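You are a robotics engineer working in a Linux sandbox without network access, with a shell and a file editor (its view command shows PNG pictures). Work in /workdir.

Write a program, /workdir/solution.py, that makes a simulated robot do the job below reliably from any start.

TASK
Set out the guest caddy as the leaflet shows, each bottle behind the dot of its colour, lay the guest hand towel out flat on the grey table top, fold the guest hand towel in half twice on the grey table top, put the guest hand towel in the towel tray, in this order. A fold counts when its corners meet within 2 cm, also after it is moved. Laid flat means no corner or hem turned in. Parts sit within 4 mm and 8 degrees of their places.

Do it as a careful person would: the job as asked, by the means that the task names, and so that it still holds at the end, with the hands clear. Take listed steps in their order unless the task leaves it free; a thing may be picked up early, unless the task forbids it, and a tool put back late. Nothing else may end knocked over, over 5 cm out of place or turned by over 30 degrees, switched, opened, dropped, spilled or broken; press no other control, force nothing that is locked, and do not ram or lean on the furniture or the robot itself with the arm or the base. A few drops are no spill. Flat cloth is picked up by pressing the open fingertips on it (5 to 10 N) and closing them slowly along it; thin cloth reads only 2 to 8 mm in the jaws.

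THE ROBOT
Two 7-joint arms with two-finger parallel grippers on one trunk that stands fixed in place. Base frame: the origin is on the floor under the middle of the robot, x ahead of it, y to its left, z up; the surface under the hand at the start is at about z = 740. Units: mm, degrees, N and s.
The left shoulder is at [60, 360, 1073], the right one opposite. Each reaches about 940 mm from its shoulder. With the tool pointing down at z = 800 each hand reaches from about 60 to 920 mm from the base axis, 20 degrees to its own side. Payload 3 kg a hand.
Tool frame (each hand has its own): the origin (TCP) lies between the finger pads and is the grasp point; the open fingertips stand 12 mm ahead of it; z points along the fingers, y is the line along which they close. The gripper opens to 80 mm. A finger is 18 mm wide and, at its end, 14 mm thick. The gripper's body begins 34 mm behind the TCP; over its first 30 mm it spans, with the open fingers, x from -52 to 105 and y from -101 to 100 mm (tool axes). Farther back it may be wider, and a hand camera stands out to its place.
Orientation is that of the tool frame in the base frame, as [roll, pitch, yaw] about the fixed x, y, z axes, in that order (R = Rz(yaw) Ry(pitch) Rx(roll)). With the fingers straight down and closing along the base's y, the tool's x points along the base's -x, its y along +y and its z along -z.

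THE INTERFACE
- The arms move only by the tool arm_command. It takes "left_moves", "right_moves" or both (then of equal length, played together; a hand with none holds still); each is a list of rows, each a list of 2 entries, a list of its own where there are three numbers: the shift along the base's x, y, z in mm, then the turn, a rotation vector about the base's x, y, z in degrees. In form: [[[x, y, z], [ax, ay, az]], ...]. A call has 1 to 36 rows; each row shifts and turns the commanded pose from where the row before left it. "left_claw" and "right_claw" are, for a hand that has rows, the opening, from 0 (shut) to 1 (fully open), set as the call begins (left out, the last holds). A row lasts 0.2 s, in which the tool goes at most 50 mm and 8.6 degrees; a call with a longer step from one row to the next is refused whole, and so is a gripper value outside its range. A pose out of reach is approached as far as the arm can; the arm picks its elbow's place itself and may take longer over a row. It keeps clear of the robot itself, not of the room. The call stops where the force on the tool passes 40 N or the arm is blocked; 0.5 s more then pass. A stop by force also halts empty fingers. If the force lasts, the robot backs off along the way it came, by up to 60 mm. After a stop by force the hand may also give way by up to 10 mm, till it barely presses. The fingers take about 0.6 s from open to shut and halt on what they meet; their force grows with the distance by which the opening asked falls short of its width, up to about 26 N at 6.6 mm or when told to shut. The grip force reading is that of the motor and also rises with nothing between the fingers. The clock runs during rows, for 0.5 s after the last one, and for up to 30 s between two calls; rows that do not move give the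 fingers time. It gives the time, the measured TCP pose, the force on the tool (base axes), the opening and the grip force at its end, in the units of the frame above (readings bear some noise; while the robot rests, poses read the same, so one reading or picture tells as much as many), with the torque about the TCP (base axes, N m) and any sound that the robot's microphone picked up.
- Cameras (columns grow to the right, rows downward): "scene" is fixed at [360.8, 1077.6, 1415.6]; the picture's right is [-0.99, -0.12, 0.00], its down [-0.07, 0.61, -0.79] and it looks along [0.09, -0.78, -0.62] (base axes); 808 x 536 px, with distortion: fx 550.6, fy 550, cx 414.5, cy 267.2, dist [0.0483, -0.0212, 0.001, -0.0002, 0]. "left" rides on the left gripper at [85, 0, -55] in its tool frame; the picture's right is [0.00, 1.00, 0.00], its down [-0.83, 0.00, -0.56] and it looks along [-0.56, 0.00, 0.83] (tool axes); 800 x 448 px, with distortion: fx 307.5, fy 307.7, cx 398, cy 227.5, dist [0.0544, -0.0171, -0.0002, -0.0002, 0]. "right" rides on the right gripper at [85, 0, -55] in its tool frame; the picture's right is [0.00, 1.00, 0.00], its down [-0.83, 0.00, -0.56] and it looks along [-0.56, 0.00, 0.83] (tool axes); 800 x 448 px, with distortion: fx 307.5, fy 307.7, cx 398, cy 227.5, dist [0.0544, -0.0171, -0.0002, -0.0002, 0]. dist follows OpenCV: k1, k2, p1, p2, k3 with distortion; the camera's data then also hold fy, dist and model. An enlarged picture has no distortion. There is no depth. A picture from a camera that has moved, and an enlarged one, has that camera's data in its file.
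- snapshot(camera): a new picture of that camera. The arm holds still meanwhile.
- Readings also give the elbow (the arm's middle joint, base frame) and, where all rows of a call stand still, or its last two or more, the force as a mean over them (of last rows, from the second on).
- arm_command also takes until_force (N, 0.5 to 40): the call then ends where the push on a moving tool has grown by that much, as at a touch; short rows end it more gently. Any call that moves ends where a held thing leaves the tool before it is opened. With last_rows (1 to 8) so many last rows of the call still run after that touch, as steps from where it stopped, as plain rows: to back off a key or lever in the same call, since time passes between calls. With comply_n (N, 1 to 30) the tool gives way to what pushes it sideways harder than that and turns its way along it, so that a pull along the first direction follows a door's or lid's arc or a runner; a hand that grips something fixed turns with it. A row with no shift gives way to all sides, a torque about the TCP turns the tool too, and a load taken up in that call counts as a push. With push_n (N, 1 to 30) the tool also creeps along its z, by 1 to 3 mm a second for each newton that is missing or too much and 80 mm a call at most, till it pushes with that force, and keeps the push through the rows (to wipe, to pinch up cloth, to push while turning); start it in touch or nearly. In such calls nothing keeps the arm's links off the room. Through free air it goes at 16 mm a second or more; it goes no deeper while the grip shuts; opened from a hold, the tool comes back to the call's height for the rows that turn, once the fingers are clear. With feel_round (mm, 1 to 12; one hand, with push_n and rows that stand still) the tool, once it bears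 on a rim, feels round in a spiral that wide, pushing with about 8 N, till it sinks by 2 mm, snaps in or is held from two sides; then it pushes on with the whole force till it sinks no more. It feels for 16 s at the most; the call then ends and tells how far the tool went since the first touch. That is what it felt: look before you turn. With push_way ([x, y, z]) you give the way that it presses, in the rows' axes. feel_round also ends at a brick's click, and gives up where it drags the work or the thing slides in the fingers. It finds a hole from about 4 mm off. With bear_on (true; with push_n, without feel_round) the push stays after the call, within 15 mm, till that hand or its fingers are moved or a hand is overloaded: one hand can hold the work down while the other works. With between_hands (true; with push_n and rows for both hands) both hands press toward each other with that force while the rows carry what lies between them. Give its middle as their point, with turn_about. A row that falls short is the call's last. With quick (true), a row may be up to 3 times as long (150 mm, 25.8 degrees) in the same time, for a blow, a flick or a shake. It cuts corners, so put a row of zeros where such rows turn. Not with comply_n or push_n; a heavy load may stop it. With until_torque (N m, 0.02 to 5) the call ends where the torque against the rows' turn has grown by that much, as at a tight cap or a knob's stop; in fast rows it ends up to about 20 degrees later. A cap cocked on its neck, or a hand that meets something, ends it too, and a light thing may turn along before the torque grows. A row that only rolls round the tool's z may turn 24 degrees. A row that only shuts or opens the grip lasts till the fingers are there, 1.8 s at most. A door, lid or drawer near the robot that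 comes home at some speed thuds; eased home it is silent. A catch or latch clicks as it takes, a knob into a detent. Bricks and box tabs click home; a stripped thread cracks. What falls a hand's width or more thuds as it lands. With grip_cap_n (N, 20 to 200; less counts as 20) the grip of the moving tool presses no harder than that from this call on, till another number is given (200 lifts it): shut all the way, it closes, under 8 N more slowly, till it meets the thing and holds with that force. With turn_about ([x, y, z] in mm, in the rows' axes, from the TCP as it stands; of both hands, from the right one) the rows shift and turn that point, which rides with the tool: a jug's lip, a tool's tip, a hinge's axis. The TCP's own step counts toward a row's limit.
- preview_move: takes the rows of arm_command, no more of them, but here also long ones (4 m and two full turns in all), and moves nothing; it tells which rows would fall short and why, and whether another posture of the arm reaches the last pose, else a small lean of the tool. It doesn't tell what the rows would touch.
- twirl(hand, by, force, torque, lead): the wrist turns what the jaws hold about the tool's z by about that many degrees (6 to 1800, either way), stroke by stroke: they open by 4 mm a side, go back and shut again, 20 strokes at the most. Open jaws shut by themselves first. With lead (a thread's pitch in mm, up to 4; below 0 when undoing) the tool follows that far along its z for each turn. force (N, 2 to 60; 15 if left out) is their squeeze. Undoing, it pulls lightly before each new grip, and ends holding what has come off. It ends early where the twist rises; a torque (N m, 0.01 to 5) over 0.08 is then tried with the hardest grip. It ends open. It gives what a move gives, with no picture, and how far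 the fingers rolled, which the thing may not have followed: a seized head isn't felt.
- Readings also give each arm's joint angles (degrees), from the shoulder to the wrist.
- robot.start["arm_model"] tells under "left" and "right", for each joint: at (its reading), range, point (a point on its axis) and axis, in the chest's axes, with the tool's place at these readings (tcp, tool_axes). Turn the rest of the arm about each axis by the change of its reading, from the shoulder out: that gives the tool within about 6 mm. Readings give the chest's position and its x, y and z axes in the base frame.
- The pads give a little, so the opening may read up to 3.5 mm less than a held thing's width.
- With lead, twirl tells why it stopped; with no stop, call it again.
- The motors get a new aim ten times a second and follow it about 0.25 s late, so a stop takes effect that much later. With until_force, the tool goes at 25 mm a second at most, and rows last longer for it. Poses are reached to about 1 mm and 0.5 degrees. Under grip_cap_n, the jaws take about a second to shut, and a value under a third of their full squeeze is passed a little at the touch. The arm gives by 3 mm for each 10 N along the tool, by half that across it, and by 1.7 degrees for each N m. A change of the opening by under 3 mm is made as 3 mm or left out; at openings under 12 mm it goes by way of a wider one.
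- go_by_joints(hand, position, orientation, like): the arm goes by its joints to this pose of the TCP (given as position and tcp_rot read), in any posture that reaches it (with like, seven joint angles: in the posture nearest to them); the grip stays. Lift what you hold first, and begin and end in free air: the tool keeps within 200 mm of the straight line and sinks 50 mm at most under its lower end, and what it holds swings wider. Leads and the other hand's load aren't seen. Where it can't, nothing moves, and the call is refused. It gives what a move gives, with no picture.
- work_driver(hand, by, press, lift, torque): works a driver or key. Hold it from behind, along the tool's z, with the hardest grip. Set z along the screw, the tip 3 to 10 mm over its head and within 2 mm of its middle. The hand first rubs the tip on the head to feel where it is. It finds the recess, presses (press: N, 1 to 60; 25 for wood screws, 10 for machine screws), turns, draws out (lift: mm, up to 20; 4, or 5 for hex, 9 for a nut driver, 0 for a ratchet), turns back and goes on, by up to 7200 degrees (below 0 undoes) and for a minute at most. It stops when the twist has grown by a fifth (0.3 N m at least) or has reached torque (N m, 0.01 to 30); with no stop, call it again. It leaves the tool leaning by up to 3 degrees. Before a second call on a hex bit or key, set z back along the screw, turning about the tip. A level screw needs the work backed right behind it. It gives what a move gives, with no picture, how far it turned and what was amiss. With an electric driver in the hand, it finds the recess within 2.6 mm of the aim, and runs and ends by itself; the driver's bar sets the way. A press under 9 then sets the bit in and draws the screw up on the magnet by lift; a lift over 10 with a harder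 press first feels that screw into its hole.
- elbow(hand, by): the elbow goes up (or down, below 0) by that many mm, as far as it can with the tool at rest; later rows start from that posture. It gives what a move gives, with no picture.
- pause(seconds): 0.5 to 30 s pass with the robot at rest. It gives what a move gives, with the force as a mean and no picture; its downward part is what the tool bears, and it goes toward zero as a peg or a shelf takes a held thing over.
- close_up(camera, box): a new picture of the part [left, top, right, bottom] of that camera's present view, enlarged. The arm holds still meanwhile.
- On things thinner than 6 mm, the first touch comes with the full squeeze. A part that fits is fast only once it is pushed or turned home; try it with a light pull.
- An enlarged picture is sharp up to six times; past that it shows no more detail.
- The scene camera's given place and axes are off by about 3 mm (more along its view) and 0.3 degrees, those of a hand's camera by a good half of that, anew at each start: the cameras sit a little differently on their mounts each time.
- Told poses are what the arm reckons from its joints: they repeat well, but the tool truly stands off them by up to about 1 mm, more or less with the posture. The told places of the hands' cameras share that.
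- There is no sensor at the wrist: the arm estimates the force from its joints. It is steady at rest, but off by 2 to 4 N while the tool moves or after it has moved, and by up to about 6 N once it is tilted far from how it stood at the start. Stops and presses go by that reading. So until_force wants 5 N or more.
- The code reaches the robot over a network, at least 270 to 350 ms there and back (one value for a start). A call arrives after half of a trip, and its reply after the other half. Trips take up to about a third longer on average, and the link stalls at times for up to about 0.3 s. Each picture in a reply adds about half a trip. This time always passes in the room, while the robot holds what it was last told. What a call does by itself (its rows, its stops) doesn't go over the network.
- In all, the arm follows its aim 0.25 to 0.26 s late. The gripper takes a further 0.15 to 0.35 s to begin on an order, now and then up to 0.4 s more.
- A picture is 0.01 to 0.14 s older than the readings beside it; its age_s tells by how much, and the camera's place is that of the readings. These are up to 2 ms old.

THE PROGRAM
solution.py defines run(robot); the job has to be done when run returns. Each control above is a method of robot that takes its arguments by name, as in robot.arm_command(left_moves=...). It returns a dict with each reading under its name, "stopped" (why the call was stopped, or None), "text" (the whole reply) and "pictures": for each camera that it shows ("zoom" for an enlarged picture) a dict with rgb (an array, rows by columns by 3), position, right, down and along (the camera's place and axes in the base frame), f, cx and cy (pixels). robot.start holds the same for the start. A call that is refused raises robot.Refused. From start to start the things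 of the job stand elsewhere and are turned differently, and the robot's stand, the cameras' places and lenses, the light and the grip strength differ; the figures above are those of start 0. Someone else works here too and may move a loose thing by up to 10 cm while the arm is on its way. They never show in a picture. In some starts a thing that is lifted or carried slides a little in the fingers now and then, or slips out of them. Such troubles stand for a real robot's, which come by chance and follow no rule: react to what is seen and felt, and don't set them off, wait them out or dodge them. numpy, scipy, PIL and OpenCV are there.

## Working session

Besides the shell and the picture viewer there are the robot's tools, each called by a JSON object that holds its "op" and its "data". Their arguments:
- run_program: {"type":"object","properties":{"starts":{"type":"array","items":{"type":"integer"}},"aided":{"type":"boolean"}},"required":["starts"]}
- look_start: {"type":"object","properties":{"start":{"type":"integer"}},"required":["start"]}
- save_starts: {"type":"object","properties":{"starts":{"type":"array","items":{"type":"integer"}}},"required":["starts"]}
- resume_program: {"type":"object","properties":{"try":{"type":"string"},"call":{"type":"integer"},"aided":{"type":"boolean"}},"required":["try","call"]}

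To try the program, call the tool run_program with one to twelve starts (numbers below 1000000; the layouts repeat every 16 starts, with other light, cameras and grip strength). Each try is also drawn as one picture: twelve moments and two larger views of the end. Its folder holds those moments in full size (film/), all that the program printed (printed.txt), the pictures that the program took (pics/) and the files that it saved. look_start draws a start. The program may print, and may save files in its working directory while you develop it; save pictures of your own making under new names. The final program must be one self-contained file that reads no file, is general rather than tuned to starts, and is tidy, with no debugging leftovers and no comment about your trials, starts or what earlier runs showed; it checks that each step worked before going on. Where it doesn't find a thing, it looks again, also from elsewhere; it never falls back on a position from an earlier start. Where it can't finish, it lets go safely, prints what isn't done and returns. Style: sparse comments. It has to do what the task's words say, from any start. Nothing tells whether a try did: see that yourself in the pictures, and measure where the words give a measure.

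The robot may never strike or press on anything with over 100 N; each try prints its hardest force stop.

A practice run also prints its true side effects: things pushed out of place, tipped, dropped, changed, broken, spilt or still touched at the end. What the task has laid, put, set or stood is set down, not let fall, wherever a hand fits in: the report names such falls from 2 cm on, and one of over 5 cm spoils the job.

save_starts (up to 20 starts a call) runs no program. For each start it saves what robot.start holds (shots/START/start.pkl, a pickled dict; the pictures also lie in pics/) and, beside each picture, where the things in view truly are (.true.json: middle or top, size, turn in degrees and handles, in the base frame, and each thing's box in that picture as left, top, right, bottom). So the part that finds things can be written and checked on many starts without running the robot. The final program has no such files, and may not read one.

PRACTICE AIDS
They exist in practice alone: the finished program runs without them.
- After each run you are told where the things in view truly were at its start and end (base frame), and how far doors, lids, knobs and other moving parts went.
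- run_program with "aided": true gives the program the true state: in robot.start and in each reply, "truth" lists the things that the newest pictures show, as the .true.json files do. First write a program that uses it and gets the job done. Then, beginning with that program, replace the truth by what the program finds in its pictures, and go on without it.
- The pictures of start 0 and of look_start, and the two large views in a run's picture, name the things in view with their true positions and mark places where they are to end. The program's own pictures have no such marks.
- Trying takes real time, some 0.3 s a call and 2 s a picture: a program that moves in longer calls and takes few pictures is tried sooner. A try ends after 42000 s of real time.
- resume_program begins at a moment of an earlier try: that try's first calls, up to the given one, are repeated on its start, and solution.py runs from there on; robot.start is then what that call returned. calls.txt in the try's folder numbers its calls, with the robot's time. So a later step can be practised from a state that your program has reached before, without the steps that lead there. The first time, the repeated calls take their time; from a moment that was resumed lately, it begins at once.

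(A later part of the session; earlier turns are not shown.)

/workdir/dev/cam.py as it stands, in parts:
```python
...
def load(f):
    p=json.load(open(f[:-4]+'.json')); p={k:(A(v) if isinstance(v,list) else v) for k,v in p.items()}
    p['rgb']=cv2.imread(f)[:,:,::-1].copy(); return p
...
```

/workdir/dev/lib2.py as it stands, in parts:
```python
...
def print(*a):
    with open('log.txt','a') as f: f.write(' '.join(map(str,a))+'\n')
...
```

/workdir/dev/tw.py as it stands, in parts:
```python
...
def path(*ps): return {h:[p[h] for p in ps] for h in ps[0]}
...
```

```bash
cd /workdir; cat dev/lib2.py dev/e8.py dev/e9.py dev/fake.py dev/data.py; ls runs | sed 's/_start.*//' | sort | uniq -c
```

```text
import math, time, pickle, random
import numpy as np
import cv2
from scipy.spatial.transform import Rotation as Rot
A=lambda *v: np.array(v[0] if len(v)==1 else v,float)
CAMP=A(85,0,-55)
Z=[[0,0,0],[0,0,0]]
FLIP=np.diag([-1.,1,-1])
BOTH=('left','right')
def tilt(l): return Rot.from_rotvec([l[1],-l[0],0],degrees=True).as_matrix()
def frame(p): return tilt(p[4:6])@Rot.from_euler('z',p[3],degrees=True).as_matrix()@FLIP
def wrap(a,mid=0,span=360): return (a-mid+span/2)%span-span/2+mid
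def unit(v): return v/max(np.linalg.norm(v),1e-9)
def heading(v): return math.degrees(math.atan2(v[1],v[0]))
def dirv(a): return A(math.cos(math.radians(a)),math.sin(math.radians(a)))
def P(xy,z,yaw=0,lean=(0,0)): return A(xy[0],xy[1],z,yaw,*lean)
def up(p,dz): return p+A(0,0,dz,0,0,0)
def shift(p,v): return p+np.r_[v,np.zeros(6-len(v))]
def tipat(xy,z,yaw=0,lean=(0,0)):
    p=P(xy,z,yaw,lean); p[:3]-=12*frame(p)[:,2]; return p
def campose(xy,z,yaw=0,pitch=34):
    p=P(xy,z,yaw,-pitch*dirv(yaw)); p[:3]-=frame(p)@CAMP; return p
SH={'left':A(60,360,1073),'right':A(60,-360,1073)}
def stretch(h,p):
    z=frame(p)[:,2]; d=SH[h]-(p[:3]-207*z); a=d@z
    return math.hypot(a,math.sqrt(d@d-a*a)-88)
def goodyaw(h,xy,yaw,span=360):
    az=heading(A(xy[:2])-SH[h][:2]); return wrap(yaw,az+(45 if h=='right' else -45),span)
def reach(h,xy,z,yaw,way=None,lean=(0,0),lo=235,hi=680):
    if way is None: way=unit(A(xy[:2])-SH[h][:2])
    for a in sorted(range(-45,75,3),key=abs):
        p=tipat(xy,z,yaw,A(lean)+a*way)
        if lo<stretch(h,p)<hi: return p
    print('UNREACHABLE',h,xy,z); return tipat(xy,z,yaw,lean)
STD={'stopped','text','t','truth','pictures','chest position','chest axes'}
class Bot:
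    def __init__(s,robot):
        s.r=robot; s.last=robot.start; s.yaw={'left':0,'right':0}; s.truth=robot.start.get('truth'); s.t0=time.time()
    def pose(s,h):
        R=Rot.from_euler('xyz',s.last[h+'_tcp_rot'],degrees=True).as_matrix(); z=R[:,2]
        l=unit(z[:2])*math.degrees(math.atan2(math.hypot(*z[:2]),-z[2])); M=tilt(l).T@R@FLIP
        return np.r_[s.last[h+'_position'],wrap(heading(M[:,0]),s.yaw[h]),l]
    def cmd(s,**k):
        s.last=l=s.r.arm_command(**k)
        if l['stopped']: print('  STOP',l['t'],l['stopped'][:150])
        for a in l:
            if a not in STD and not a.startswith(('left_','right_')) and 'joints allow' not in a and 'stop' not in a: print('  NOTE',l['t'],a,l[a])
        return l
    def rows(s,ways,step=45,turn=8,n=1):
        cur={h:s.pose(h) for h in ways}; out={h:[] for h in ways}; yaws={h:[] for h in ways}
        for i in range(len(next(iter(ways.values())))):
            m=n
            for h in ways:
                d=ways[h][i]-cur[h]; m=max(m,math.ceil(np.linalg.norm(d[:3])/step),math.ceil((abs(d[3])+math.hypot(*d[4:]))/turn))
            for h in ways:
                q=np.linspace(cur[h],ways[h][i],m+1)
                for a,b in zip(q,q[1:]):
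                    out[h].append([(b-a)[:3].tolist(),Rot.from_matrix(frame(b)@frame(a).T).as_rotvec(degrees=True).tolist()]); yaws[h].append(b[3])
                cur[h]=ways[h][i]
        return out,yaws
    def go(s,ways,step=45,turn=8,claw=None,n=1,**k):
        ways={h:(w if isinstance(w,list) else [w]) for h,w in ways.items()}
        rows,yaws=s.rows(ways,step,turn,n); N=len(next(iter(rows.values())))
        for i in range(0,N,36):
            a={h+'_moves':r[i:i+36] for h,r in rows.items()}
            if claw is not None: a.update({h+'_claw':claw/80 for h in ways})
            s.cmd(**a,**k)
            for h in ways: s.yaw[h]=yaws[h][i:i+36][-1]
            if s.last['stopped']: break
        err=max(np.linalg.norm(s.pose(h)[:3]-w[-1][:3]) for h,w in ways.items())
        if err>8 and not k: print('  SHORT',s.last['t'],round(err),{h:(s.pose(h).round(),w[-1].round(),s.last[h+'_joint angles']) for h,w in ways.items()})
        return err<8
    def move(s,h,*w,**k): return s.go({h:list(w)},**k)
    def preview(s,ways):
        ways={h:(w if isinstance(w,list) else [w]) for h,w in ways.items()}
        rows,_=s.rows(ways,step=400,turn=45)
        return s.r.preview_move(**{h+'_moves':r for h,r in rows.items()})['text']
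    def still(s,hs,n=1,gap=None,**k):
        if isinstance(hs,str): hs=[hs]
        a={}
        for h in hs:
            a[h+'_moves']=[Z]*n
            if gap is not None: a[h+'_claw']=gap/80
        return s.cmd(**a,**k)
    def snap(s,c):
        r=s.r.snapshot(camera=c); s.truth=r.get('truth'); return r['pictures'][c]
    def zoom(s,c,box):
        r=s.r.close_up(camera=c,box=[int(v) for v in box]); s.truth=r.get('truth'); return r['pictures']['zoom']
    def thing(s,name,src=None):
        for t in (src or s.truth or []):
            if t['name']==name and 'centre' in t: return t
    def show(s,h,tag=''):
        l=s.last; print(tag,h,l['t'],s.pose(h).round(1).tolist(),'F',l[h+'_contact_force'],'gap',l[h+'_finger_gap'],l[h+'_grip_force'])
    def tw(s,tag):
        t=s.thing('guest hand towel'); print(tag,round(time.time()-s.t0),s.last['t'],t and (np.int32(t['own_corners']).tolist(),t['lies_open'],t['top_z'])); return t
def layout(robot):
    t=[t for t in robot.start['truth'] if t['name']=='guest hand towel'][0]['centre']
    return int(np.argmin([np.hypot(t[0]-x,t[1]-y) for x,y in [(465,258),(665,56),(534,-11),(467,102),(595,-6),(586,-165),(559,25),(560,168),(535,144),(541,-4),(576,-14),(600,-21),(524,149),(417,142),(445,213),(552,33)]]))
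def print(*a):
    with open('log.txt','a') as f: f.write(' '.join(map(str,a))+'\n')
np.set_printoptions(suppress=True,precision=1,linewidth=200)
def survey(robot):
    b=Bot(robot); b.go({'left':P((480,300),1000,-60),'right':P((480,-300),1000,60)})
    for hf,hn in(BOTH,BOTH[::-1]):
      for ap in(0,12,22):
        print('far',hf,'apart',ap)
        for xn in(330,390,450,510):
            out=[]
            for yc in(-165,-80,0,80,160,220):
                def at(y,z): return {hf:tipat((xn+172,y),z,-180*SG[hf],(-ap,0)),hn:tipat((xn,y),z,0,(ap,0))}
                p0=at(yc,900); p0[hf][1]+=200*SG[hf]; p0[hn][1]+=100*SG[hn]
                tx=b.preview(path(p0,at(yc,900),at(yc-140,748),at(yc,880),at(yc+140,748)))
                out.append('ok' if 'every row' in tx else ('meet' if 'meet' in tx else 'str' if 'stretched' in tx else 'oth')+'/'.join(__import__('re').findall(r'short by (\d+)',tx)))
                with open('prev.txt','a') as f: f.write(f'{hf} {ap} {xn} {yc} {tx}\n')
            print(xn,out)
def run(robot):
    if layout(robot)==13: return survey(robot)
    T=Tow(robot); b=T.b; tray=b.thing('towel tray'); t=T.drag()
    for k in range(3):
        t=T.lay(t); C=A(t['own_corners'])[:,:2]
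        if t['lies_open']>.93 and min(np.linalg.norm(C[0]-C[2]),np.linalg.norm(C[1]-C[3]))>480: break
        if not 240<np.linalg.norm(C[2]-C[3])<310: return
    t=T.fold1(t,T.x0+230)
    if not t: return
    C=A(t['own_corners'])[:,:2]
    if max(np.linalg.norm(C[2]-C[1]),np.linalg.norm(C[3]-C[0]))>25: return
    W=T.cloud(748); v=unit(C[1]-C[0]); u=A(v[1],-v[0]); Q={}
    for a in(1,-1):
        for c in(1,-1): Q[a,c]=W[np.argmax(W@(a*u+c*v))]
    print('quad',Q)
    hf,hn=BOTH if T.yc<100 else BOTH[::-1]; sg=1; dv=-sg*v
    d=random.choice([28,38]); roll=random.choice([5,13]); print('FOLD2',d,roll)
    b.go({hf:P(Q[1,sg]+(60,150*SG[hf]),950,-120*SG[hf]),hn:P(Q[-1,sg]+(0,100*SG[hn]),950,0)})
    ok,ps=T.hem({hf:Q[1,sg],hn:Q[-1,sg]},dv,d,roll,15,754,15)
    def at(s,z,f):
        return {h:tipat(Q[k,-sg]+dv*s-u*k*15,z,ps[h][3],-u*k*15+dv*roll*(1-f)) for h,k in((hf,1),(hn,-1))}
    b.go(path(at(-270,800,.2),at(-165,870,.6)),step=25); b.snap(hf); b.snap(hn); b.tw('apex2'); b.show(hf); b.show(hn)
    b.go(path(at(-110,850,.8),at(-50,805,1),at(-12,772,1)),step=25); b.snap(hf); b.snap(hn); b.tw('down2')
    b.still(BOTH,3,gap=50)
    b.go({h:up(b.pose(h),100) for h in SH},step=25)
    b.go({h:shift(b.pose(h),(0,120*SG[h],50)) for h in SH})
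    t=T.view('fold2'); C=A(t['own_corners'])[:,:2]; print('ERR2',(C-C.mean(0)).round().tolist())
    W=T.cloud(752); sp=(W@v).max(); mu=(np.percentile(W@u,97)+np.percentile(W@u,3))/2; print('size',np.ptp(W@u),np.ptp(W@v))
    d=random.choice([36,52]); roll=random.choice([10,20]); g=d+22; h='left'; print('TRAY',d,roll)
    p=tipat(u*mu+v*(sp-d+g/2),764,heading(u),-v*roll); b.move(h,up(p,100)); press(b,{h:p},{h:g},6,8)
    ya=wrap(tray['yaw'],0,180); ya=wrap(ya+90,0,180); tv=dirv(ya+90); c=A(tray['centre'][:2])
    b.move(h,shift(p,np.r_[-v*30,80]),shift(p,np.r_[-v*100,200]),step=25); b.snap(h); b.snap('scene'); b.tw('hang'); b.show(h)
    def at(s,z,r=0): return reach(h,c+tv*s,z,ya,dirv(ya),-tv*r)
    b.move(h,at(-85,960),step=30); b.still(h,3)
    b.move(h,at(-80,900),at(-40,865),at(40,795,roll/2),at(62,768,roll/2),step=20); b.snap(h); b.tw('in')
    b.still(h,3,gap=45); b.move(h,up(b.pose(h),100),step=25)
    b.move(h,campose(c-(60,0),1060,0,25),claw=80); b.snap(h); t=b.tw('end'); C=A(t['own_corners'])[:,:2]; print('ERR3',(C-C.mean(0)).round().tolist())
def lay_away(s,t):
    b,x0,yc=s.b,s.x0,s.yc
    C=A(t['own_corners'])[:,:2]; v=unit(C[2]-C[3]); u=A(v[1],-v[0])
    ok,ps=s.hem({'left':C[2],'right':C[3]},u)
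    if not ok:
        b.still(BOTH,2,gap=50); return s.view('nopinch')
    def pair(x,z,w): return {h:reach(h,(x,yc+SG[h]*w),z,-SG[h]*90,A(1,0)) for h in BOTH}
    b.go({h:up(b.pose(h),60) for h in SH},step=30)
    xs=x0-35; w=132
    b.go(path(pair(x0+90,1000,122),pair(x0+70,1170,w),pair(xs,1170,w)),step=35); b.still(BOTH,4)
    b.go(path(pair(xs+45,1135,w),pair(xs+115,1085,w),pair(x0+220,920,w),pair(x0+350,785,w),pair(x0+385,750,w)),step=25)
    b.still(BOTH,3,gap=50)
    b.go({h:up(b.pose(h),100) for h in SH},step=25)
    return s.view('laid')
def fold1(s,t,xf):
    b=s.b; C=A(t['own_corners'])[:,:2]; v=unit(C[1]-C[0]); u=A(v[1],-v[0])
    d=random.choice([24,30]); side=random.choice([14,20])
    ok,ps=s.hem({'left':C[1],'right':C[0]},u,d,0,side)
    if not ok: return
    w=150-side
    def at(s_,z): return {h:reach(h,far+u*s_+v*w*SG[h],z,heading(u)-SG[h]*90,u) for h in BOTH}
    far=(C[2]+C[3])/2; back=np.clip(far[0]-xf,0,220)
    b.go(path(at(-385,790),at(-385-back*.25,770+back*1.1)),step=25)
    far=far-u*back
    b.go(path(at(-230,905)),step=25); b.snap('left'); t=b.tw('apex'); C=A(t['own_corners'])[:,:2]
    print('far pred',far); far=(C[2]+C[3])/2; v=unit(C[2]-C[3]); u=A(v[1],-v[0]); print('far',far,heading(u))
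    b.go(path(at(-150,870),at(-60,795),at(-(d-8),757)),step=25); b.show('left'); b.snap('left'); b.snap('right')
    b.still(BOTH,3,gap=50); b.show('left')
    b.go({h:up(b.pose(h),100) for h in SH},step=25)
    s.look=campose(far-u*150,1060,0,27)
    t=s.view('fold1'); C=A(t['own_corners'])[:,:2]
    print('ERR1',d,side,'left',A((C[1]-C[2])@u,(C[1]-C[2])@v),'right',A((C[0]-C[3])@u,-(C[0]-C[3])@v),'moved',((C[2]+C[3])/2-far)@u)
    return t
def run(robot):
    T=Tow(robot); b=T.b
    b.move('right',shift(b.pose('right'),(0,-180,0))); b.show('right','lag'); b.still('right'); b.show('right','lag'); b.still('right'); b.show('right','lag')
    t=T.drag()
    for k in range(2):
        t=lay_away(T,t); C=A(t['own_corners'])[:,:2]
        if C[2,0]>C[1,0]: break
    if t['lies_open']<.9: return
    t=fold1(T,t,T.x0+225)
    if not t: return
    for k in range(6):
        C=A(t['own_corners']); E=[np.linalg.norm((C[1]-C[2])[:2]),np.linalg.norm((C[0]-C[3])[:2])]; C=C[:,:2]
        if min(E)>25: return
        v=unit(C[1]+C[2]-C[0]-C[3]); u=A(v[1],-v[0]); force=random.choice([6,12]); ps={}; gaps={}; V={}
        for h,i,j in(('left',1,2),('right',0,3)):
            d=random.choice([30,40,52]); m=random.choice([10,24]); roll=random.choice([0,3,7]); side=random.choice([14,24]); g=d+m
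            e=u*max(C[i]@u,C[j]@u)+v*SG[h]*(min(SG[h]*C[i]@v,SG[h]*C[j]@v)-side)
            ps[h]=tipat(e-u*(d-g/2),754,heading(u)-90*SG[h],-u*roll-v*SG[h]*12); gaps[h]=g; V[h]=(d,m,roll,side,force,round((C[i]-C[j])@u),round(SG[h]*(C[i]-C[j])@v))
        if k==0: b.go({h:up(p,100) for h,p in ps.items()})
        press(b,ps,gaps,force)
        b.go({h:[up(p,25),shift(p,np.r_[-u*25,65])] for h,p in ps.items()},step=25)
        b.snap('left'); b.snap('right'); t=b.tw('lifted'); Zs=A(t['own_corners'])[:,2]
        for h,i,j in(('left',1,2),('right',0,3)): print('TWO',h,*V[h],'gap',b.last[h+'_finger_gap'],'z',Zs[i],Zs[j])
        b.go({h:[shift(p,np.r_[-u*10,25]),up(p,4)] for h,p in ps.items()},step=25); b.still(BOTH,3,gap=56)
        b.go({h:up(p,110) for h,p in ps.items()},step=35); b.snap('left'); t=b.tw('back')
# kinematic stand-in: catches Python errors and shows the plans
import sys,copy; sys.path.insert(0,'/workdir/dev')
from data import *
for f in sorted(glob.glob('/workdir/src/*.py')): exec(compile(open(f).read(),f,'exec'))
np.set_printoptions(suppress=True,precision=0,linewidth=200)
from layouts import things
NAMES={'green bottle':'guest shampoo bottle','yellow bottle':'guest conditioner bottle','pink bottle':'guest lotion bottle','beaker':'guest beaker','toothbrush':'guest toothbrush','soap dish':'guest soap dish','soap':'guest soap'}
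def truthframe(t):
    if 'brush' in t['name'] and t['tilt']>45:
        e=vec(way(t['yaw']-90),0); return rigid(lying(t['yaw']-90),vec(t['centre'][:2],757)-84*e)
    return upright(t['centre'],t['foot_top_z'][0],t['yaw']+90)
class Fake:
    class Refused(Exception): pass
    def __init__(s,n):
        s.start=shot(n)[0]; s.now={k:v for k,v in s.start.items() if k!='pictures'}; s.T={}; s.t=0; s.F={}; s.held={}
        for k in range(n%16,48,16): s.T.update(things(k))
    def frame(s,h): return rigid(Rotation.from_euler('xyz',s.now[h+'_tcp_rot'],degrees=True).as_matrix(),s.now[h+'_position'])
    def arm_command(s,**k):
        s.now=dict(s.now,stopped=None)
        for h in HANDS:
            if h+'_moves' not in k: continue
            F=s.frame(h); assert 0<len(k[h+'_moves'])<=36; s.t+=1+.2*len(k[h+'_moves'])
            if h+'_claw' in k:
                assert 0<=k[h+'_claw']<=1; s.now[h+'_finger_gap']=80*k[h+'_claw']; s.held.pop(h,None)
                if k[h+'_claw']==0:
                    s.now[h+'_finger_gap']=4
                    for p in s.parts:
                        if p.name in s.F and p.block(s.F[p.name]).distance(F[None,:3,3])<22 and p is s.cur: s.held[h]=p,np.linalg.inv(F)@s.F[p.name]; s.now[h+'_finger_gap']=p.width
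            for d,r in k[h+'_moves']:
                assert norm(d)<=50 and norm(r)<=8.6,(d,r); F=rigid(turn(*r)@F[:3,:3],F[:3,3]+d)
            s.now[h+'_position']=F[:3,3].tolist(); s.now[h+'_tcp_rot']=Rotation.from_matrix(F[:3,:3]).as_euler('xyz',degrees=True).tolist()
            if h in s.held:
                G=F@s.held[h][1]; G[2,3]=max(G[2,3],745.7 if G[2,2]<.7 else 740); s.F[s.held[h][0].name]=G
        return s.now
    def preview_move(s,**k): return {'text':'every row is in reach'}
    def snapshot(s,camera):
        p=dict(s.start['pictures'][camera]); F0=rigid(Rotation.from_euler('xyz',s.start[camera+'_tcp_rot'],degrees=True).as_matrix(),s.start[camera+'_position']); M=s.frame(camera)@np.linalg.inv(F0)
        p['position']=carry(M,p['position'])
        for a in('right','down','along'): p[a]=M[:3,:3]@p[a]
        return {'pictures':{camera:p}}
if __name__=='__main__':
  _fit,_search=fit,search
  for n in map(int,sys.argv[1:]):
    fit,search=_fit,_search
    R=Fake(n); b=Bench(R); R.parts=b.parts; T=R.T; R.F={p.name:truthframe(T[NAMES[p.name]]) for p in b.parts if NAMES[p.name] in T}
    for h in 'right','left': b.spot_cloth(b.eyes.first[h]); cl=b.cloth if h=='right' else np.vstack([cl,b.cloth])
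    b.cloth=cl; b.spot_cloth=lambda v:0
    def fit(shape,F,views,fr,about=None):
        for p in b.parts:
            if p.shape is shape: return R.F[p.name],.8
        return F,.8
    def search(shape,views,spots,z,rots,fr,least=0,tries=0):
        if shape is CADDY: return [(.8,1,upright(T['guest caddy']['centre']))]
        if shape is LEAFLET: t=T.get('caddy leaflet'); return [(.8,1,upright(vec(t['centre'][:2])-96.5*way(t['yaw']+90),740,t['yaw']+90))] if t else []
        if shape is TABLE_EDGE: return [(.8,1,upright((T['grey table top']['top'][0]-350,0)))]
        if shape is TRAY: t=T['towel tray']; return [(.8,1,upright(t['centre'],740,t['yaw']+90))]
        return [(.8,1,R.F[p.name]) for p in b.parts if p.shape is shape and p.name in R.F]
    Shape.matches=lambda *a:1
    c=Caddy(b); f=c.plan; [setattr(p,'seat',vec(36.5,y,8)) for p,y in zip(b.parts,(98,54,10))]
    def plan(p):
        R.cur=p; t0=time.time(); pl,d=f(p)
        if not pl or pl.cost>55 or not d or pl.hand=='left': print('  ',p.name,d,pl and (round(pl.cost),pl.hand,pl.pick,pl.place),round(time.time()-t0))
        return pl,d
    import time; c.plan=plan; print(n); print('  =>',c.set_out(b.get_bearings()),round(R.t))
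import json,glob,cv2,numpy as np,re,os,pickle
def loadpic(f):
    p=json.load(open(f[:-4]+'.json')); p['rgb']=cv2.imread(f)[:,:,::-1].copy(); return p
def runpics(d,cam=''):
    fs=sorted(f for f in glob.glob(d+'/pics/*.png') if not os.path.basename(f).startswith('000')); ts=sorted(glob.glob(d+'/truth_*.json'))
    return [(f,{t['name']:t for t in json.load(open(g)) if 'centre' in t or 'grey' in t['name']}) for f,g in zip(fs,ts) if cam in f] if len(fs)==len(ts) else print('mismatch',d,len(fs),len(ts))
def shot(s):
    st=pickle.load(open(f'/workdir/shots/{s}/start.pkl','rb')); T={}
    for f in glob.glob(f'/workdir/shots/{s}/pics/*.true.json'):
        for t in json.load(open(f))['things']:
            if 'centre' in t or 'grey' in t['name']: T[t['name']]=t
    return st,T
SHOTS=sorted(int(s) for s in os.listdir('/workdir/shots'))
      1 002
      1 003
      1 004
      2 005
      9 006
     10 007
     12 010
     12 011
     12 012
     12 013
     12 014
      1 015
     12 016
     12 017
     12 018
```

```bash
cd /workdir; python -c "
import json
t=json.load(open('shots/0/pics/000_scene.true.json')) if __import__('os').path.exists('shots/0/pics/000_scene.true.json') else None
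print(t)
"; ls shots/0 shots/0/pics; for r in 010 011 012 013; do ls -d runs/${r}_*; done; ls -la --time-style=full-iso runs/013_start*/printed.txt | head -20
```

```text
{'time_s': 0.0, 'things': [{'name': 'guest shampoo bottle', 'centre': [392.0, -57.0, 786.0], 'size': [30.0, 30.0, 92.0], 'yaw': -105.0, 'tilt': 0, 'foot_top_z': [740.0, 832.0], 'box': [453, 160, 467, 201]}, {'name': 'guest conditioner bottle', 'centre': [401.0, -124.0, 786.0], 'size': [30.0, 30.0, 92.0], 'yaw': -81.0, 'tilt': 0, 'foot_top_z': [740.0, 832.0], 'box': [452, 147, 466, 185]}, {'name': 'guest lotion bottle', 'centre': [530.0, 4.0, 786.0], 'size': [30.0, 30.0, 92.0], 'yaw': 49.0, 'tilt': 0, 'foot_top_z': [740.0, 832.0], 'box': [391, 170, 405, 210]}, {'name': 'guest beaker', 'centre': [419.0, -332.0, 783.0], 'size': [52.0, 52.0, 85.0], 'yaw': 76.0, 'tilt': 0, 'foot_top_z': [740.0, 825.0], 'box': [446, 112, 467, 150]}, {'name': 'guest soap dish', 'centre': [416.0, -207.0, 748.0], 'size': [84.0, 50.0, 16.0], 'yaw': -90.0, 'tilt': 0, 'foot_top_z': [740.0, 756.0], 'box': [443, 154, 454, 174]}, {'name': 'guest soap', 'centre': [389.0, 15.0, 751.0], 'size': [66.0, 36.0, 22.0], 'yaw': -128.0, 'tilt': 0, 'foot_top_z': [740.0, 762.0], 'box': [445, 198, 474, 221]}, {'name': 'guest toothbrush', 'centre': [327.0, -206.0, 761.0], 'size': [18.0, 12.0, 168.0], 'yaw': -6.0, 'tilt': 90, 'foot_top_z': [751.0, 771.0], 'box': [483, 145, 494, 180]}, {'name': 'guest hand towel', 'centre': [465.0, 258.0, 761.0], 'corners': [[436.0, 146.0, 758.0], [581.0, 245.0, 743.0], [485.0, 374.0, 745.0], [307.0, 329.0, 744.0]], 'top_z': 809.0, 'own_corners': [[486.0, 194.0, 743.0], [562.0, 260.0, 743.0], [552.0, 345.0, 743.0], [307.0, 329.0, 744.0]], 'lies_open': 0.29, 'box': [355, 236, 496, 319]}, {'name': 'grey table top', 'top':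 [638.0, 200.0, 740.0], 'size': [1400.0, 680.0], 'yaw': -90.0}, {'name': 'towel tray', 'top': [495.0, 592.0, 746.0], 'size': [206.0, 276.0], 'yaw': -86.0}, {'name': 'toothbrush rest', 'centre': [331.0, -182.0, 749.0], 'size': [80.0, 32.0, 18.0], 'yaw': -96.0, 'tilt': 0, 'foot_top_z': [740.0, 758.0], 'box': [479, 159, 495, 181]}, {'name': 'guest caddy', 'centre': [592.0, -160.0, 757.0], 'size': [250.0, 134.0, 34.0], 'yaw': -90.0, 'tilt': 0, 'foot_top_z': [740.0, 774.0], 'box': [346, 137, 413, 198]}, {'name': 'towel tray', 'centre': [495.0, 592.0, 757.0], 'size': [220.0, 290.0, 35.0], 'yaw': -86.0, 'tilt': 0, 'foot_top_z': [740.0, 775.0], 'box': [244, 346, 468, 494]}]}
shots/0:
pics
start.pkl

shots/0/pics:
000_left.json
000_left.png
000_left.true.json
000_right.json
000_right.png
000_right.true.json
000_scene.json
000_scene.png
000_scene.true.json
runs/010_start10
runs/010_start11
runs/010_start22
runs/010_start23
runs/010_start25
runs/010_start27
runs/010_start38
runs/010_start41
runs/010_start54
runs/010_start6
runs/010_start7
runs/010_start9
runs/011_start0
runs/011_start11
runs/011_start16
runs/011_start25
runs/011_start27
runs/011_start32
runs/011_start41
runs/011_start43
runs/011_start57
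runs/011_start59
runs/011_start75
runs/011_start9
runs/012_start1
runs/012_start11
runs/012_start13
runs/012_start22
runs/012_start25
runs/012_start27
runs/012_start38
runs/012_start41
runs/012_start43
runs/012_start57
runs/012_start6
runs/012_start9
runs/013_start105
runs/013_start121
runs/013_start137
runs/013_start153
runs/013_start169
runs/013_start185
runs/013_start25
runs/013_start41
runs/013_start57
runs/013_start73
runs/013_start89
runs/013_start9
-rw-r--r-- 1 agent agent 0 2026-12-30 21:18:26.278270065 +0000 runs/013_start105/printed.txt
-rw-r--r-- 1 agent agent 0 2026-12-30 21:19:36.154195589 +0000 runs/013_start121/printed.txt
-rw-r--r-- 1 agent agent 0 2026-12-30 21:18:24.610825268 +0000 runs/013_start137/printed.txt
-rw-r--r-- 1 agent agent 0 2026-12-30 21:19:35.969729655 +0000 runs/013_start153/printed.txt
-rw-r--r-- 1 agent agent 0 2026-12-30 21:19:35.727886824 +0000 runs/013_start169/printed.txt
-rw-r--r-- 1 agent agent 0 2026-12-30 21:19:33.778407985 +0000 runs/013_start185/printed.txt
-rw-r--r-- 1 agent agent 0 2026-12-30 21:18:25.713039323 +0000 runs/013_start25/printed.txt
-rw-r--r-- 1 agent agent 0 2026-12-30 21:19:35.202714822 +0000 runs/013_start41/printed.txt
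-rw-r--r-- 1 agent agent 0 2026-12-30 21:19:36.457321843 +0000 runs/013_start57/printed.txt
-rw-r--r-- 1 agent agent 0 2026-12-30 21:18:22.939345518 +0000 runs/013_start73/printed.txt
-rw-r--r-- 1 agent agent 0 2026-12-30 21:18:25.445732822 +0000 runs/013_start89/printed.txt
-rw-r--r-- 1 agent agent 0 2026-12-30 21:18:19.554876799 +0000 runs/013_start9/printed.txt
```

```bash
cd /workdir; for d in runs/012_start*; do echo "== $d"; grep -v "PRESS\|^left\|^right" $d/log.txt | cut -c1-190 | tail -9; done 2>/dev/null | head -150; ls runs/012_start9 runs/012_start9/pics runs/012_start9/film; for r in 010 011 012 013; do stat -c '%y' runs/${r}_start*/printed.txt | sort | sed -n '1p;$p'; done
```

```text
== runs/012_start1
start 0 0.0 ([[708, -6, 743], [769, 61, 743], [714, 187, 743], [489, 79, 751]], 0.32, 819.0)
dragged 104 23.5 ([[709, -6, 743], [769, 64, 744], [483, 158, 743], [484, -124, 765]], 0.49, 812.0)
  STOP 41.6 stopped in row 18 (left hand): the held thing left the tool; the commanded pose is now the measured one
  SHORT 41.6 43 {'left': (array([ 838.,  192., 1181.,  -90.,   28.,    0.]), array([ 880.,  192., 1179.,  -90.,   39.,    0.]), [5.7, 30.5, 10.9, 69.1, -15.1, 54.0, -70.5]), 'right': (array(
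laid 331 57.4 ([[708, -107, 743], [809, -57, 743], [546, -92, 743], [427, -88, 747]], 0.39, 786.0)
== runs/012_start11
  NOTE 151.4 left hand out of reach, approached as far as the arm can row 1 (row 1: joint 4 at its end (1 is at the shoulder); short by 16.0 mm and 6.0 degrees)
  SHORT 151.4 312 {'left': (array([ 646.,  -73.,  975., -141.,  -18.,    1.]), array([542., 221., 972., -23.,   0.,  -0.]), [29.4, 79.0, 70.7, 6.7, -58.6, 113.7, -102.5])}
  NOTE 153.9 left hand out of reach, approached as far as the arm can row 1 (row 1: joint 4 at its end (1 is at the shoulder); short by 17.0 mm and 6.0 degrees)
  SHORT 153.9 473 {'left': (array([ 646.,  -71.,  975., -140.,  -18.,    1.]), array([600., 357., 780., -23.,  -2.,  -5.]), [29.6, 79.4, 75.8, 6.1, -63.9, 114.0, -101.7])}
in 894 153.9 ([[706, -148, 743], [675, -176, 764], [668, -203, 743], [710, -139, 749]], 0.3, 774.0)
  NOTE 158.1 left hand out of reach, approached as far as the arm can row 3 (row 3: the arm is stretched; short by 22.0 mm and 0.0 degrees)
  SHORT 158.1 46 {'left': (array([ 646.,  -71., 1030., -140.,  -18.,    1.]), array([ 646.,  -71., 1075., -140.,  -18.,    1.]), [18.9, 72.9, 77.4, 23.7, -58.9, 114.1, -94.1])}
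end 917 163.0 ([[706, -148, 743], [675, -176, 764], [668, -203, 743], [710, -139, 749]], 0.3, 774.0)
ERR3 [[16.0, 18.0], [-15.0, -10.0], [-22.0, -36.0], [20.0, 28.0]]
== runs/012_start13
330 ['ok', 'ok', 'ok', 'ok', 'str11/30', 'str23/106']
390 ['ok', 'ok', 'ok', 'ok', 'str94', 'str174']
450 ['ok', 'ok', 'ok', 'str70', 'str176', 'str51']
510 ['ok', 'ok', 'str68', 'str173', 'str71', 'str130']
far right apart 22
330 ['ok', 'ok', 'ok', 'ok', 'str40/70', 'meet6/148']
390 ['ok', 'ok', 'ok', 'str43', 'str145', 'str30']
450 ['ok', 'ok', 'str32', 'str133', 'str42', 'str101']
510 ['ok', 'str47', 'str154', 'str57', 'str138', 'str197']
== runs/012_start22
fold2 641 128.0 ([[732, -134, 743], [727, 163, 743], [746, 154, 750], [743, -129, 761]], 0.5, 761.0)
ERR2 [[-5.0, -148.0], [-10.0, 150.0], [9.0, 140.0], [6.0, -142.0]]
size 219.34031910178567 307.1982720440985
TRAY 36 20
hang 707 141.6 ([[732, -134, 743], [727, 163, 743], [746, 154, 751], [743, -129, 761]], 0.5, 761.0)
 left 141.6 [637.0, 68.7, 971.9, 1.0, 0.3, -20.5] F [2.2, 1.7, -0.9] gap 0.0 1.4
in 731 150.4 ([[732, -134, 743], [727, 163, 743], [746, 154, 751], [743, -129, 761]], 0.5, 761.0)
end 751 157.1 ([[732, -134, 743], [727, 163, 743], [746, 154, 751], [743, -129, 761]], 0.5, 761.0)
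ERR3 [[-5.0, -148.0], [-10.0, 150.0], [9.0, 140.0], [6.0, -142.0]]
== runs/012_start25
start 0 0.0 ([[577, -67, 743], [646, 13, 743], [619, 90, 743], [368, 39, 750]], 0.31, 810.0)
dragged 100 22.8 ([[577, -67, 743], [645, 13, 743], [524, 113, 767], [409, -137, 753]], 0.28, 810.0)
laid 343 59.4 ([[769, -138, 743], [775, 157, 743], [362, 162, 743], [373, -129, 754]], 0.99, 766.0)
== runs/012_start27
fold2 962 167.7 ([[695, -192, 743], [591, 23, 743], [675, -187, 763], [698, -180, 760]], 0.31, 787.0)
ERR2 [[30.0, -58.0], [-74.0, 157.0], [10.0, -53.0], [33.0, -46.0]]
size 211.23134162934156 216.3466020126516
TRAY 36 10
hang 1018 180.8 ([[695, -192, 743], [590, 24, 743], [675, -187, 763], [698, -180, 760]], 0.32, 787.0)
 left 180.8 [589.4, -84.7, 973.2, -0.7, -0.1, -10.1] F [0.2, 0.4, 0.4] gap 0.0 19.1
in 1034 190.4 ([[695, -192, 743], [590, 24, 743], [675, -187, 763], [698, -180, 760]], 0.32, 787.0)
end 1047 196.9 ([[695, -192, 743], [590, 24, 743], [675, -187, 763], [698, -180, 760]], 0.32, 787.0)
ERR3 [[30.0, -58.0], [-74.0, 158.0], [10.0, -53.0], [34.0, -46.0]]
== runs/012_start38
fold2 638 132.4 ([[731, -141, 743], [744, 156, 743], [758, 148, 752], [736, -137, 762]], 0.51, 763.0)
ERR2 [[-11.0, -148.0], [2.0, 150.0], [16.0, 142.0], [-6.0, -144.0]]
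size 216.97310157685115 307.3125068899779
TRAY 52 20
hang 692 148.4 ([[731, -141, 743], [744, 156, 743], [758, 148, 752], [736, -137, 762]], 0.51, 763.0)
 left 148.4 [645.3, 54.3, 973.5, -2.2, -1.1, -20.5] F [-0.2, 0.1, 0.8] gap 0.0 32.8
in 716 157.5 ([[731, -141, 743], [744, 156, 743], [758, 148, 752], [736, -137, 762]], 0.51, 763.0)
end 737 164.1 ([[731, -141, 743], [744, 156, 743], [758, 148, 752], [736, -137, 762]], 0.51, 763.0)
ERR3 [[-11.0, -148.0], [2.0, 150.0], [16.0, 142.0], [-6.0, -144.0]]
== runs/012_start41
fold2 748 126.1 ([[696, -109, 743], [644, -177, 768], [658, -177, 764], [690, -113, 753]], 0.3, 779.0)
ERR2 [[24.0, 35.0], [-28.0, -33.0], [-14.0, -33.0], [18.0, 31.0]]
size 227.17172573396203 184.60416523445537
TRAY 52 10
hang 892 139.2 ([[630, -62, 828], [625, -148, 817], [630, -133, 792], [629, -83, 832]], 0.12, 983.0)
 left 139.2 [576.4, -115.5, 972.2, -1.0, -0.5, -9.5] F [0.1, -0.9, 0.3] gap 9.4 17.3
in 987 149.9 ([[718, 400, 749], [698, 305, 757], [713, 297, 757], [710, 385, 754]], 0.24, 806.0)
end 1031 157.0 ([[720, 399, 749], [701, 304, 757], [714, 297, 757], [713, 384, 754]], 0.25, 797.0)
ERR3 [[8.0, 53.0], [-11.0, -42.0], [2.0, -49.0], [1.0, 38.0]]
== runs/012_start43
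fold2 878 144.3 ([[675, -172, 743], [575, 39, 743], [686, -150, 753], [681, -177, 748]], 0.31, 790.0)
ERR2 [[21.0, -57.0], [-79.0, 154.0], [32.0, -35.0], [27.0, -62.0]]
size 218.93900118523436 211.9955167132287
TRAY 36 20
hang 956 158.4 ([[675, -172, 743], [574, 38, 743], [686, -150, 753], [681, -177, 748]], 0.31, 790.0)
 left 158.4 [587.7, -66.0, 973.6, -2.0, -0.4, -20.1] F [-1.3, -0.2, -0.4] gap 0.8 0.1
in 979 167.4 ([[675, -172, 743], [574, 38, 743], [686, -150, 753], [681, -177, 748]], 0.31, 790.0)
end 991 173.8 ([[675, -172, 743], [574, 38, 743], [686, -150, 753], [681, -177, 748]], 0.31, 790.0)
ERR3 [[21.0, -57.0], [-80.0, 153.0], [32.0, -35.0], [27.0, -62.0]]
== runs/012_start57
start 0 0.0 ([[577, -67, 743], [646, 13, 743], [619, 90, 743], [368, 38, 750]], 0.31, 810.0)
dragged 107 24.4 ([[577, -67, 743], [646, 13, 743], [534, 110, 764], [412, -135, 755]], 0.28, 810.0)
laid 358 62.2 ([[773, -133, 743], [781, 163, 743], [369, 163, 743], [374, -130, 752]], 1.0, 753.0)
== runs/012_start6
laid 556 95.5 ([[837, -33, 743], [728, 243, 743], [485, 140, 743], [454, -138, 753]], 0.82, 765.0)
laid 926 130.1 ([[788, 29, 743], [702, 233, 743], [436, 144, 743], [437, -132, 751]], 0.7, 781.0)
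apex 1041 145.0 ([[569, 23, 743], [581, 201, 743], [436, 277, 866], [458, 3, 931]], 0.3, 945.0)
far pred [673.  130.7]
far [575. 112.] -3.856800985589843
  STOP 149.1 stopped in row 11 (left hand): the force on the tool passed its limit at 61 N (the readings are from after the stop); the commanded pose is now the me
  SHORT 149.1 25 {'left': (array([565., 234., 794., -94.,  -0.,   0.]), array([569., 236., 770., -94.,   0.,   0.]), [-20.1, 29.8, 30.6, 130.5, -33.7, 27.6, -56.3]), 'right': (array([541.,  
fold1 1181 158.3 ([[580, 20, 743], [599, 198, 743], [500, 263, 772], [523, -21, 762]], 0.38, 789.0)
ERR1 left [-103.1   58.2] right [-54.1  44.7]
== runs/012_start9
fold2 739 125.9 ([[685, -125, 743], [548, 32, 744], [699, -111, 762], [700, -117, 757]], 0.28, 786.0)
ERR2 [[27.0, -45.0], [-110.0, 112.0], [41.0, -31.0], [42.0, -37.0]]
size 230.77456523935513 185.21913715345835
TRAY 52 10
hang 888 138.8 ([[646, -26, 802], [558, -47, 979], [660, -48, 825], [657, -53, 800]], 0.1, 993.0)
 left 138.8 [586.1, -80.1, 971.7, -0.2, -0.1, -9.5] F [0.7, -0.1, -2.1] gap 10.7 23.0
in 986 148.5 ([[686, 410, 749], [566, 449, 785], [686, 361, 749], [695, 339, 749]], 0.25, 824.0)
end 1017 154.5 ([[686, 410, 749], [543, 449, 764], [686, 361, 749], [695, 339, 749]], 0.28, 825.0)
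ERR3 [[34.0, 20.0], [-110.0, 59.0], [34.0, -29.0], [42.0, -51.0]]
runs/012_start9:
calls.txt
film
film.png
log.txt
pics
printed.txt
solution.py

runs/012_start9/film:
00_0s.png
01_11s.png
02_23s.png
03_43s.png
04_57s.png
05_68s.png
06_83s.png
07_95s.png
08_106s.png
09_126s.png
10_140s.png
11_155s.png

runs/012_start9/pics:
000_left.json
000_left.png
000_right.json
000_right.png
000_scene.json
000_scene.png
013_left.json
013_left.png
030_left.json
030_left.png
039_left.json
039_left.png
040_right.json
040_right.png
048_left.json
048_left.png
058_left.json
058_left.png
059_right.json
059_right.png
062_left.json
062_left.png
063_right.json
063_right.png
069_left.json
069_left.png
077_left.json
077_left.png
078_scene.json
078_scene.png
083_left.json
083_left.png
087_left.json
087_left.png
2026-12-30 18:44:38.025779508 +0000
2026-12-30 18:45:35.315211951 +0000
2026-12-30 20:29:50.718487902 +0000
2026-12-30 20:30:48.980453863 +0000
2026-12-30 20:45:34.081225082 +0000
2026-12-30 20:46:21.183106225 +0000
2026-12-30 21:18:19.554876799 +0000
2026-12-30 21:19:36.457321843 +0000
```

View /workdir/runs/012_start41/film.png

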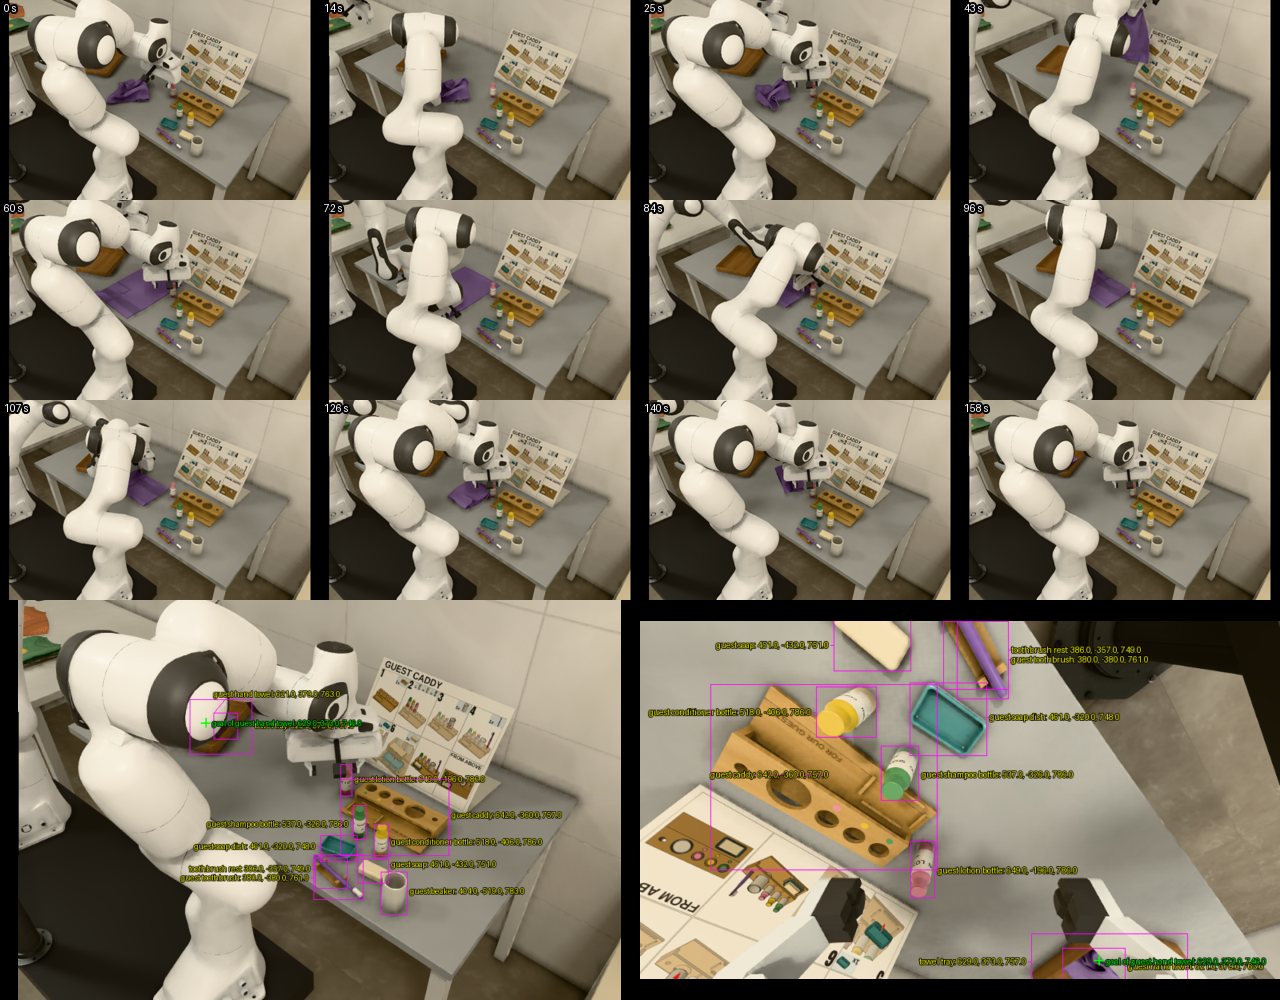

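```bash
cd /workdir; cat runs/012_start41/log.txt | cut -c1-200; ls runs/012_start41/pics/*.png; cat dev/mont.py dev/vz.py
```

```text
start 0 0.0 ([[577, -67, 743], [646, 13, 743], [619, 90, 743], [368, 39, 750]], 0.31, 810.0)
  PRESS 13.5 [(757.7, [0.4, 0.9, 2.0])] [(756.1, [1.8, 0.5, 6.0])] -> [4.0] [4.6]
dragged 129 24.8 ([[577, -67, 743], [645, 13, 743], [518, 125, 744], [416, -133, 768]], 0.3, 810.0)
  PRESS 36.5 [(755.0, [-1.2, -0.2, 4.7]), (753.8, [1.1, 0.3, 0.9])] [(754.7, [0.9, -0.2, 6.1]), (752.6, [-1.0, -0.3, 6.0])] -> [4.3, 4.3] [19.5, 21.4]
laid 349 60.1 ([[762, -175, 743], [777, 121, 743], [382, 160, 753], [356, -129, 744]], 0.97, 758.0)
  PRESS 72.1 [(756.3, [-1.4, -0.2, 3.5]), (756.2, [-0.5, 0.1, 4.5])] [(755.5, [-0.5, -0.4, 5.2]), (756.2, [0.6, 0.7, 5.8])] -> [4.2, 2.9] [21.7, 22.3]
apex 434 76.3 ([[682, -156, 743], [687, 139, 743], [421, 142, 915], [396, -131, 920]], 0.7, 930.0)
far pred [623.6 -13.9]
far [684.5  -8.5] -0.9710219310791666
fold1 507 90.3 ([[686, -155, 743], [691, 139, 743], [705, 122, 765], [679, -157, 752]], 0.52, 765.0)
ERR1 left [ 14.3 -16.8] right [-7.   2.1]
quad {(1, 1): array([709.3, 110.1]), (1, -1): array([ 659.1, -165. ]), (-1, 1): array([503.9, 146.8]), (-1, -1): array([ 480. , -150.1])}
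FOLD2 38 5
  PRESS 106.5 [(756.6, [-2.4, 0.4, 5.6]), (762.1, [0.3, -1.2, 1.3])] [(758.7, [0.4, -1.8, 6.2]), (759.0, [0.1, -1.8, 5.6])] -> [10.2, 14.5] [21.2, 21.7]
apex2 624 109.2 ([[695, -109, 743], [643, 18, 851], [661, 3, 871], [689, -113, 752]], 0.3, 891.0)
 left 109.2 [649.6, 2.4, 877.4, -190.0, -14.9, -1.7] F [1.2, 0.1, -0.4] gap 8.4 16.7
 right 109.2 [494.8, 14.9, 879.2, -10.2, 14.8, -2.3] F [0.4, 0.4, -0.5] gap 14.4 22.2
  NOTE 113.0 left hand out of reach, approached as far as the arm can row 9 (row 9: the arm is stretched; short by 19.0 mm and 0.0 degrees)
  SHORT 113.0 36 {'left': (array([ 646., -126.,  807., -190.,  -15.,    0.]), array([ 647., -153.,  784., -190.,  -15.,    0.]), [29.2, 80.4, 29.3, 28.2, -20.1, 86.1, -148.5]), 'right': (array([ 492.,
down2 669 113.0 ([[695, -109, 743], [641, -108, 781], [659, -124, 800], [689, -113, 753]], 0.23, 820.0)
fold2 748 126.1 ([[696, -109, 743], [644, -177, 768], [658, -177, 764], [690, -113, 753]], 0.3, 779.0)
ERR2 [[24.0, 35.0], [-28.0, -33.0], [-14.0, -33.0], [18.0, 31.0]]
size 227.17172573396203 184.60416523445537
TRAY 52 10
  PRESS 136.3 [(766.3, [0.4, 0.2, 1.5])] [(762.9, [-1.2, -0.2, 6.5])] -> [10.7] [19.8]
hang 892 139.2 ([[630, -62, 828], [625, -148, 817], [630, -133, 792], [629, -83, 832]], 0.12, 983.0)
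 left 139.2 [576.4, -115.5, 972.2, -1.0, -0.5, -9.5] F [0.1, -0.9, 0.3] gap 9.4 17.3
in 987 149.9 ([[718, 400, 749], [698, 305, 757], [713, 297, 757], [710, 385, 754]], 0.24, 806.0)
end 1031 157.0 ([[720, 399, 749], [701, 304, 757], [714, 297, 757], [713, 384, 754]], 0.25, 797.0)
ERR3 [[8.0, 53.0], [-11.0, -42.0], [2.0, -49.0], [1.0, 38.0]]
runs/012_start41/pics/000_left.png
runs/012_start41/pics/000_right.png
runs/012_start41/pics/000_scene.png
runs/012_start41/pics/013_left.png
runs/012_start41/pics/030_left.png
runs/012_start41/pics/039_left.png
runs/012_start41/pics/040_right.png
runs/012_start41/pics/048_left.png
runs/012_start41/pics/058_left.png
runs/012_start41/pics/059_right.png
runs/012_start41/pics/062_left.png
runs/012_start41/pics/063_right.png
runs/012_start41/pics/070_left.png
runs/012_start41/pics/077_left.png
runs/012_start41/pics/078_scene.png
runs/012_start41/pics/083_left.png
runs/012_start41/pics/087_left.png
import sys,cv2,numpy as np
out=sys.argv[1]; cols=int(sys.argv[2]); sc=float(sys.argv[3]); fs=sys.argv[4:]
ims=[cv2.imread(f) for f in fs]
h=max(i.shape[0] for i in ims); w=max(i.shape[1] for i in ims)
rows=(len(ims)+cols-1)//cols
M=np.zeros((rows*h,cols*w,3),np.uint8)
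for k,i in enumerate(ims):
    i=i.copy(); cv2.putText(i,'/'.join(fs[k].split('/')[-3:])[-36:],(5,20),0,0.6,(0,0,255),2)
    M[k//cols*h:k//cols*h+i.shape[0],k%cols*w:k%cols*w+i.shape[1]]=i
cv2.imwrite(out,cv2.resize(M,None,fx=sc,fy=sc,interpolation=cv2.INTER_AREA))
import sys; sys.path.insert(0,'/workdir/dev')
from data import *
import time
np.set_printoptions(suppress=True,precision=2,linewidth=220)
for f in sorted(glob.glob('/workdir/src/[a-c]_*.py')): exec(open(f).read())
def draw(im,view,shape,frame,col=(0,0,255),k=1,o=(0,0)):
    _,px,_,_=shape.edges(view,frame)
    for p in px: cv2.circle(im,tuple(np.int32(((p-o+.5)*k-.5)*16).tolist()),12,col,-1,cv2.LINE_AA,4)
def crop(pic,view,items,size=400,margin=12):
    px=np.vstack([s.edges(view,F)[1] for s,F in items]+[view.pixels(items[0][1][None,:3,3]).clip(0,[800,448])]); c=(px.min(0)+px.max(0))/2; r=np.ptp(px,axis=0).max()/2+margin; k=size/2/r; o=c-r
    im=cv2.warpAffine(pic['rgb'][:,:,::-1].copy(),np.array([[k,0,(.5-o[0])*k-.5],[0,k,(.5-o[1])*k-.5]]),(size,size),flags=cv2.INTER_CUBIC)
    for s,F in items: draw(im,view,s,F,k=k,o=o)
    return im
def sheet(ims,cols,f='/workdir/dev/a.png'):
    ims=list(ims)+[np.zeros_like(ims[0])]*(-len(ims)%cols); cv2.imwrite(f,np.vstack([np.hstack(ims[i:i+cols]) for i in range(0,len(ims),cols)]))
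def label(im,t): cv2.putText(im,t,(4,16),0,0.5,(255,0,0),2); return im
def tool(st,h): return rigid(Rotation.from_euler('xyz',st[h+'_tcp_rot'],degrees=True).as_matrix(),st[h+'_position'])
```

```bash
cd /workdir; python dev/mont.py dev/a.png 2 0.9 runs/012_start41/pics/{013_left,030_left,039_left,048_left,058_left,070_left,077_left,087_left}.png
```

```text
(no output)
```

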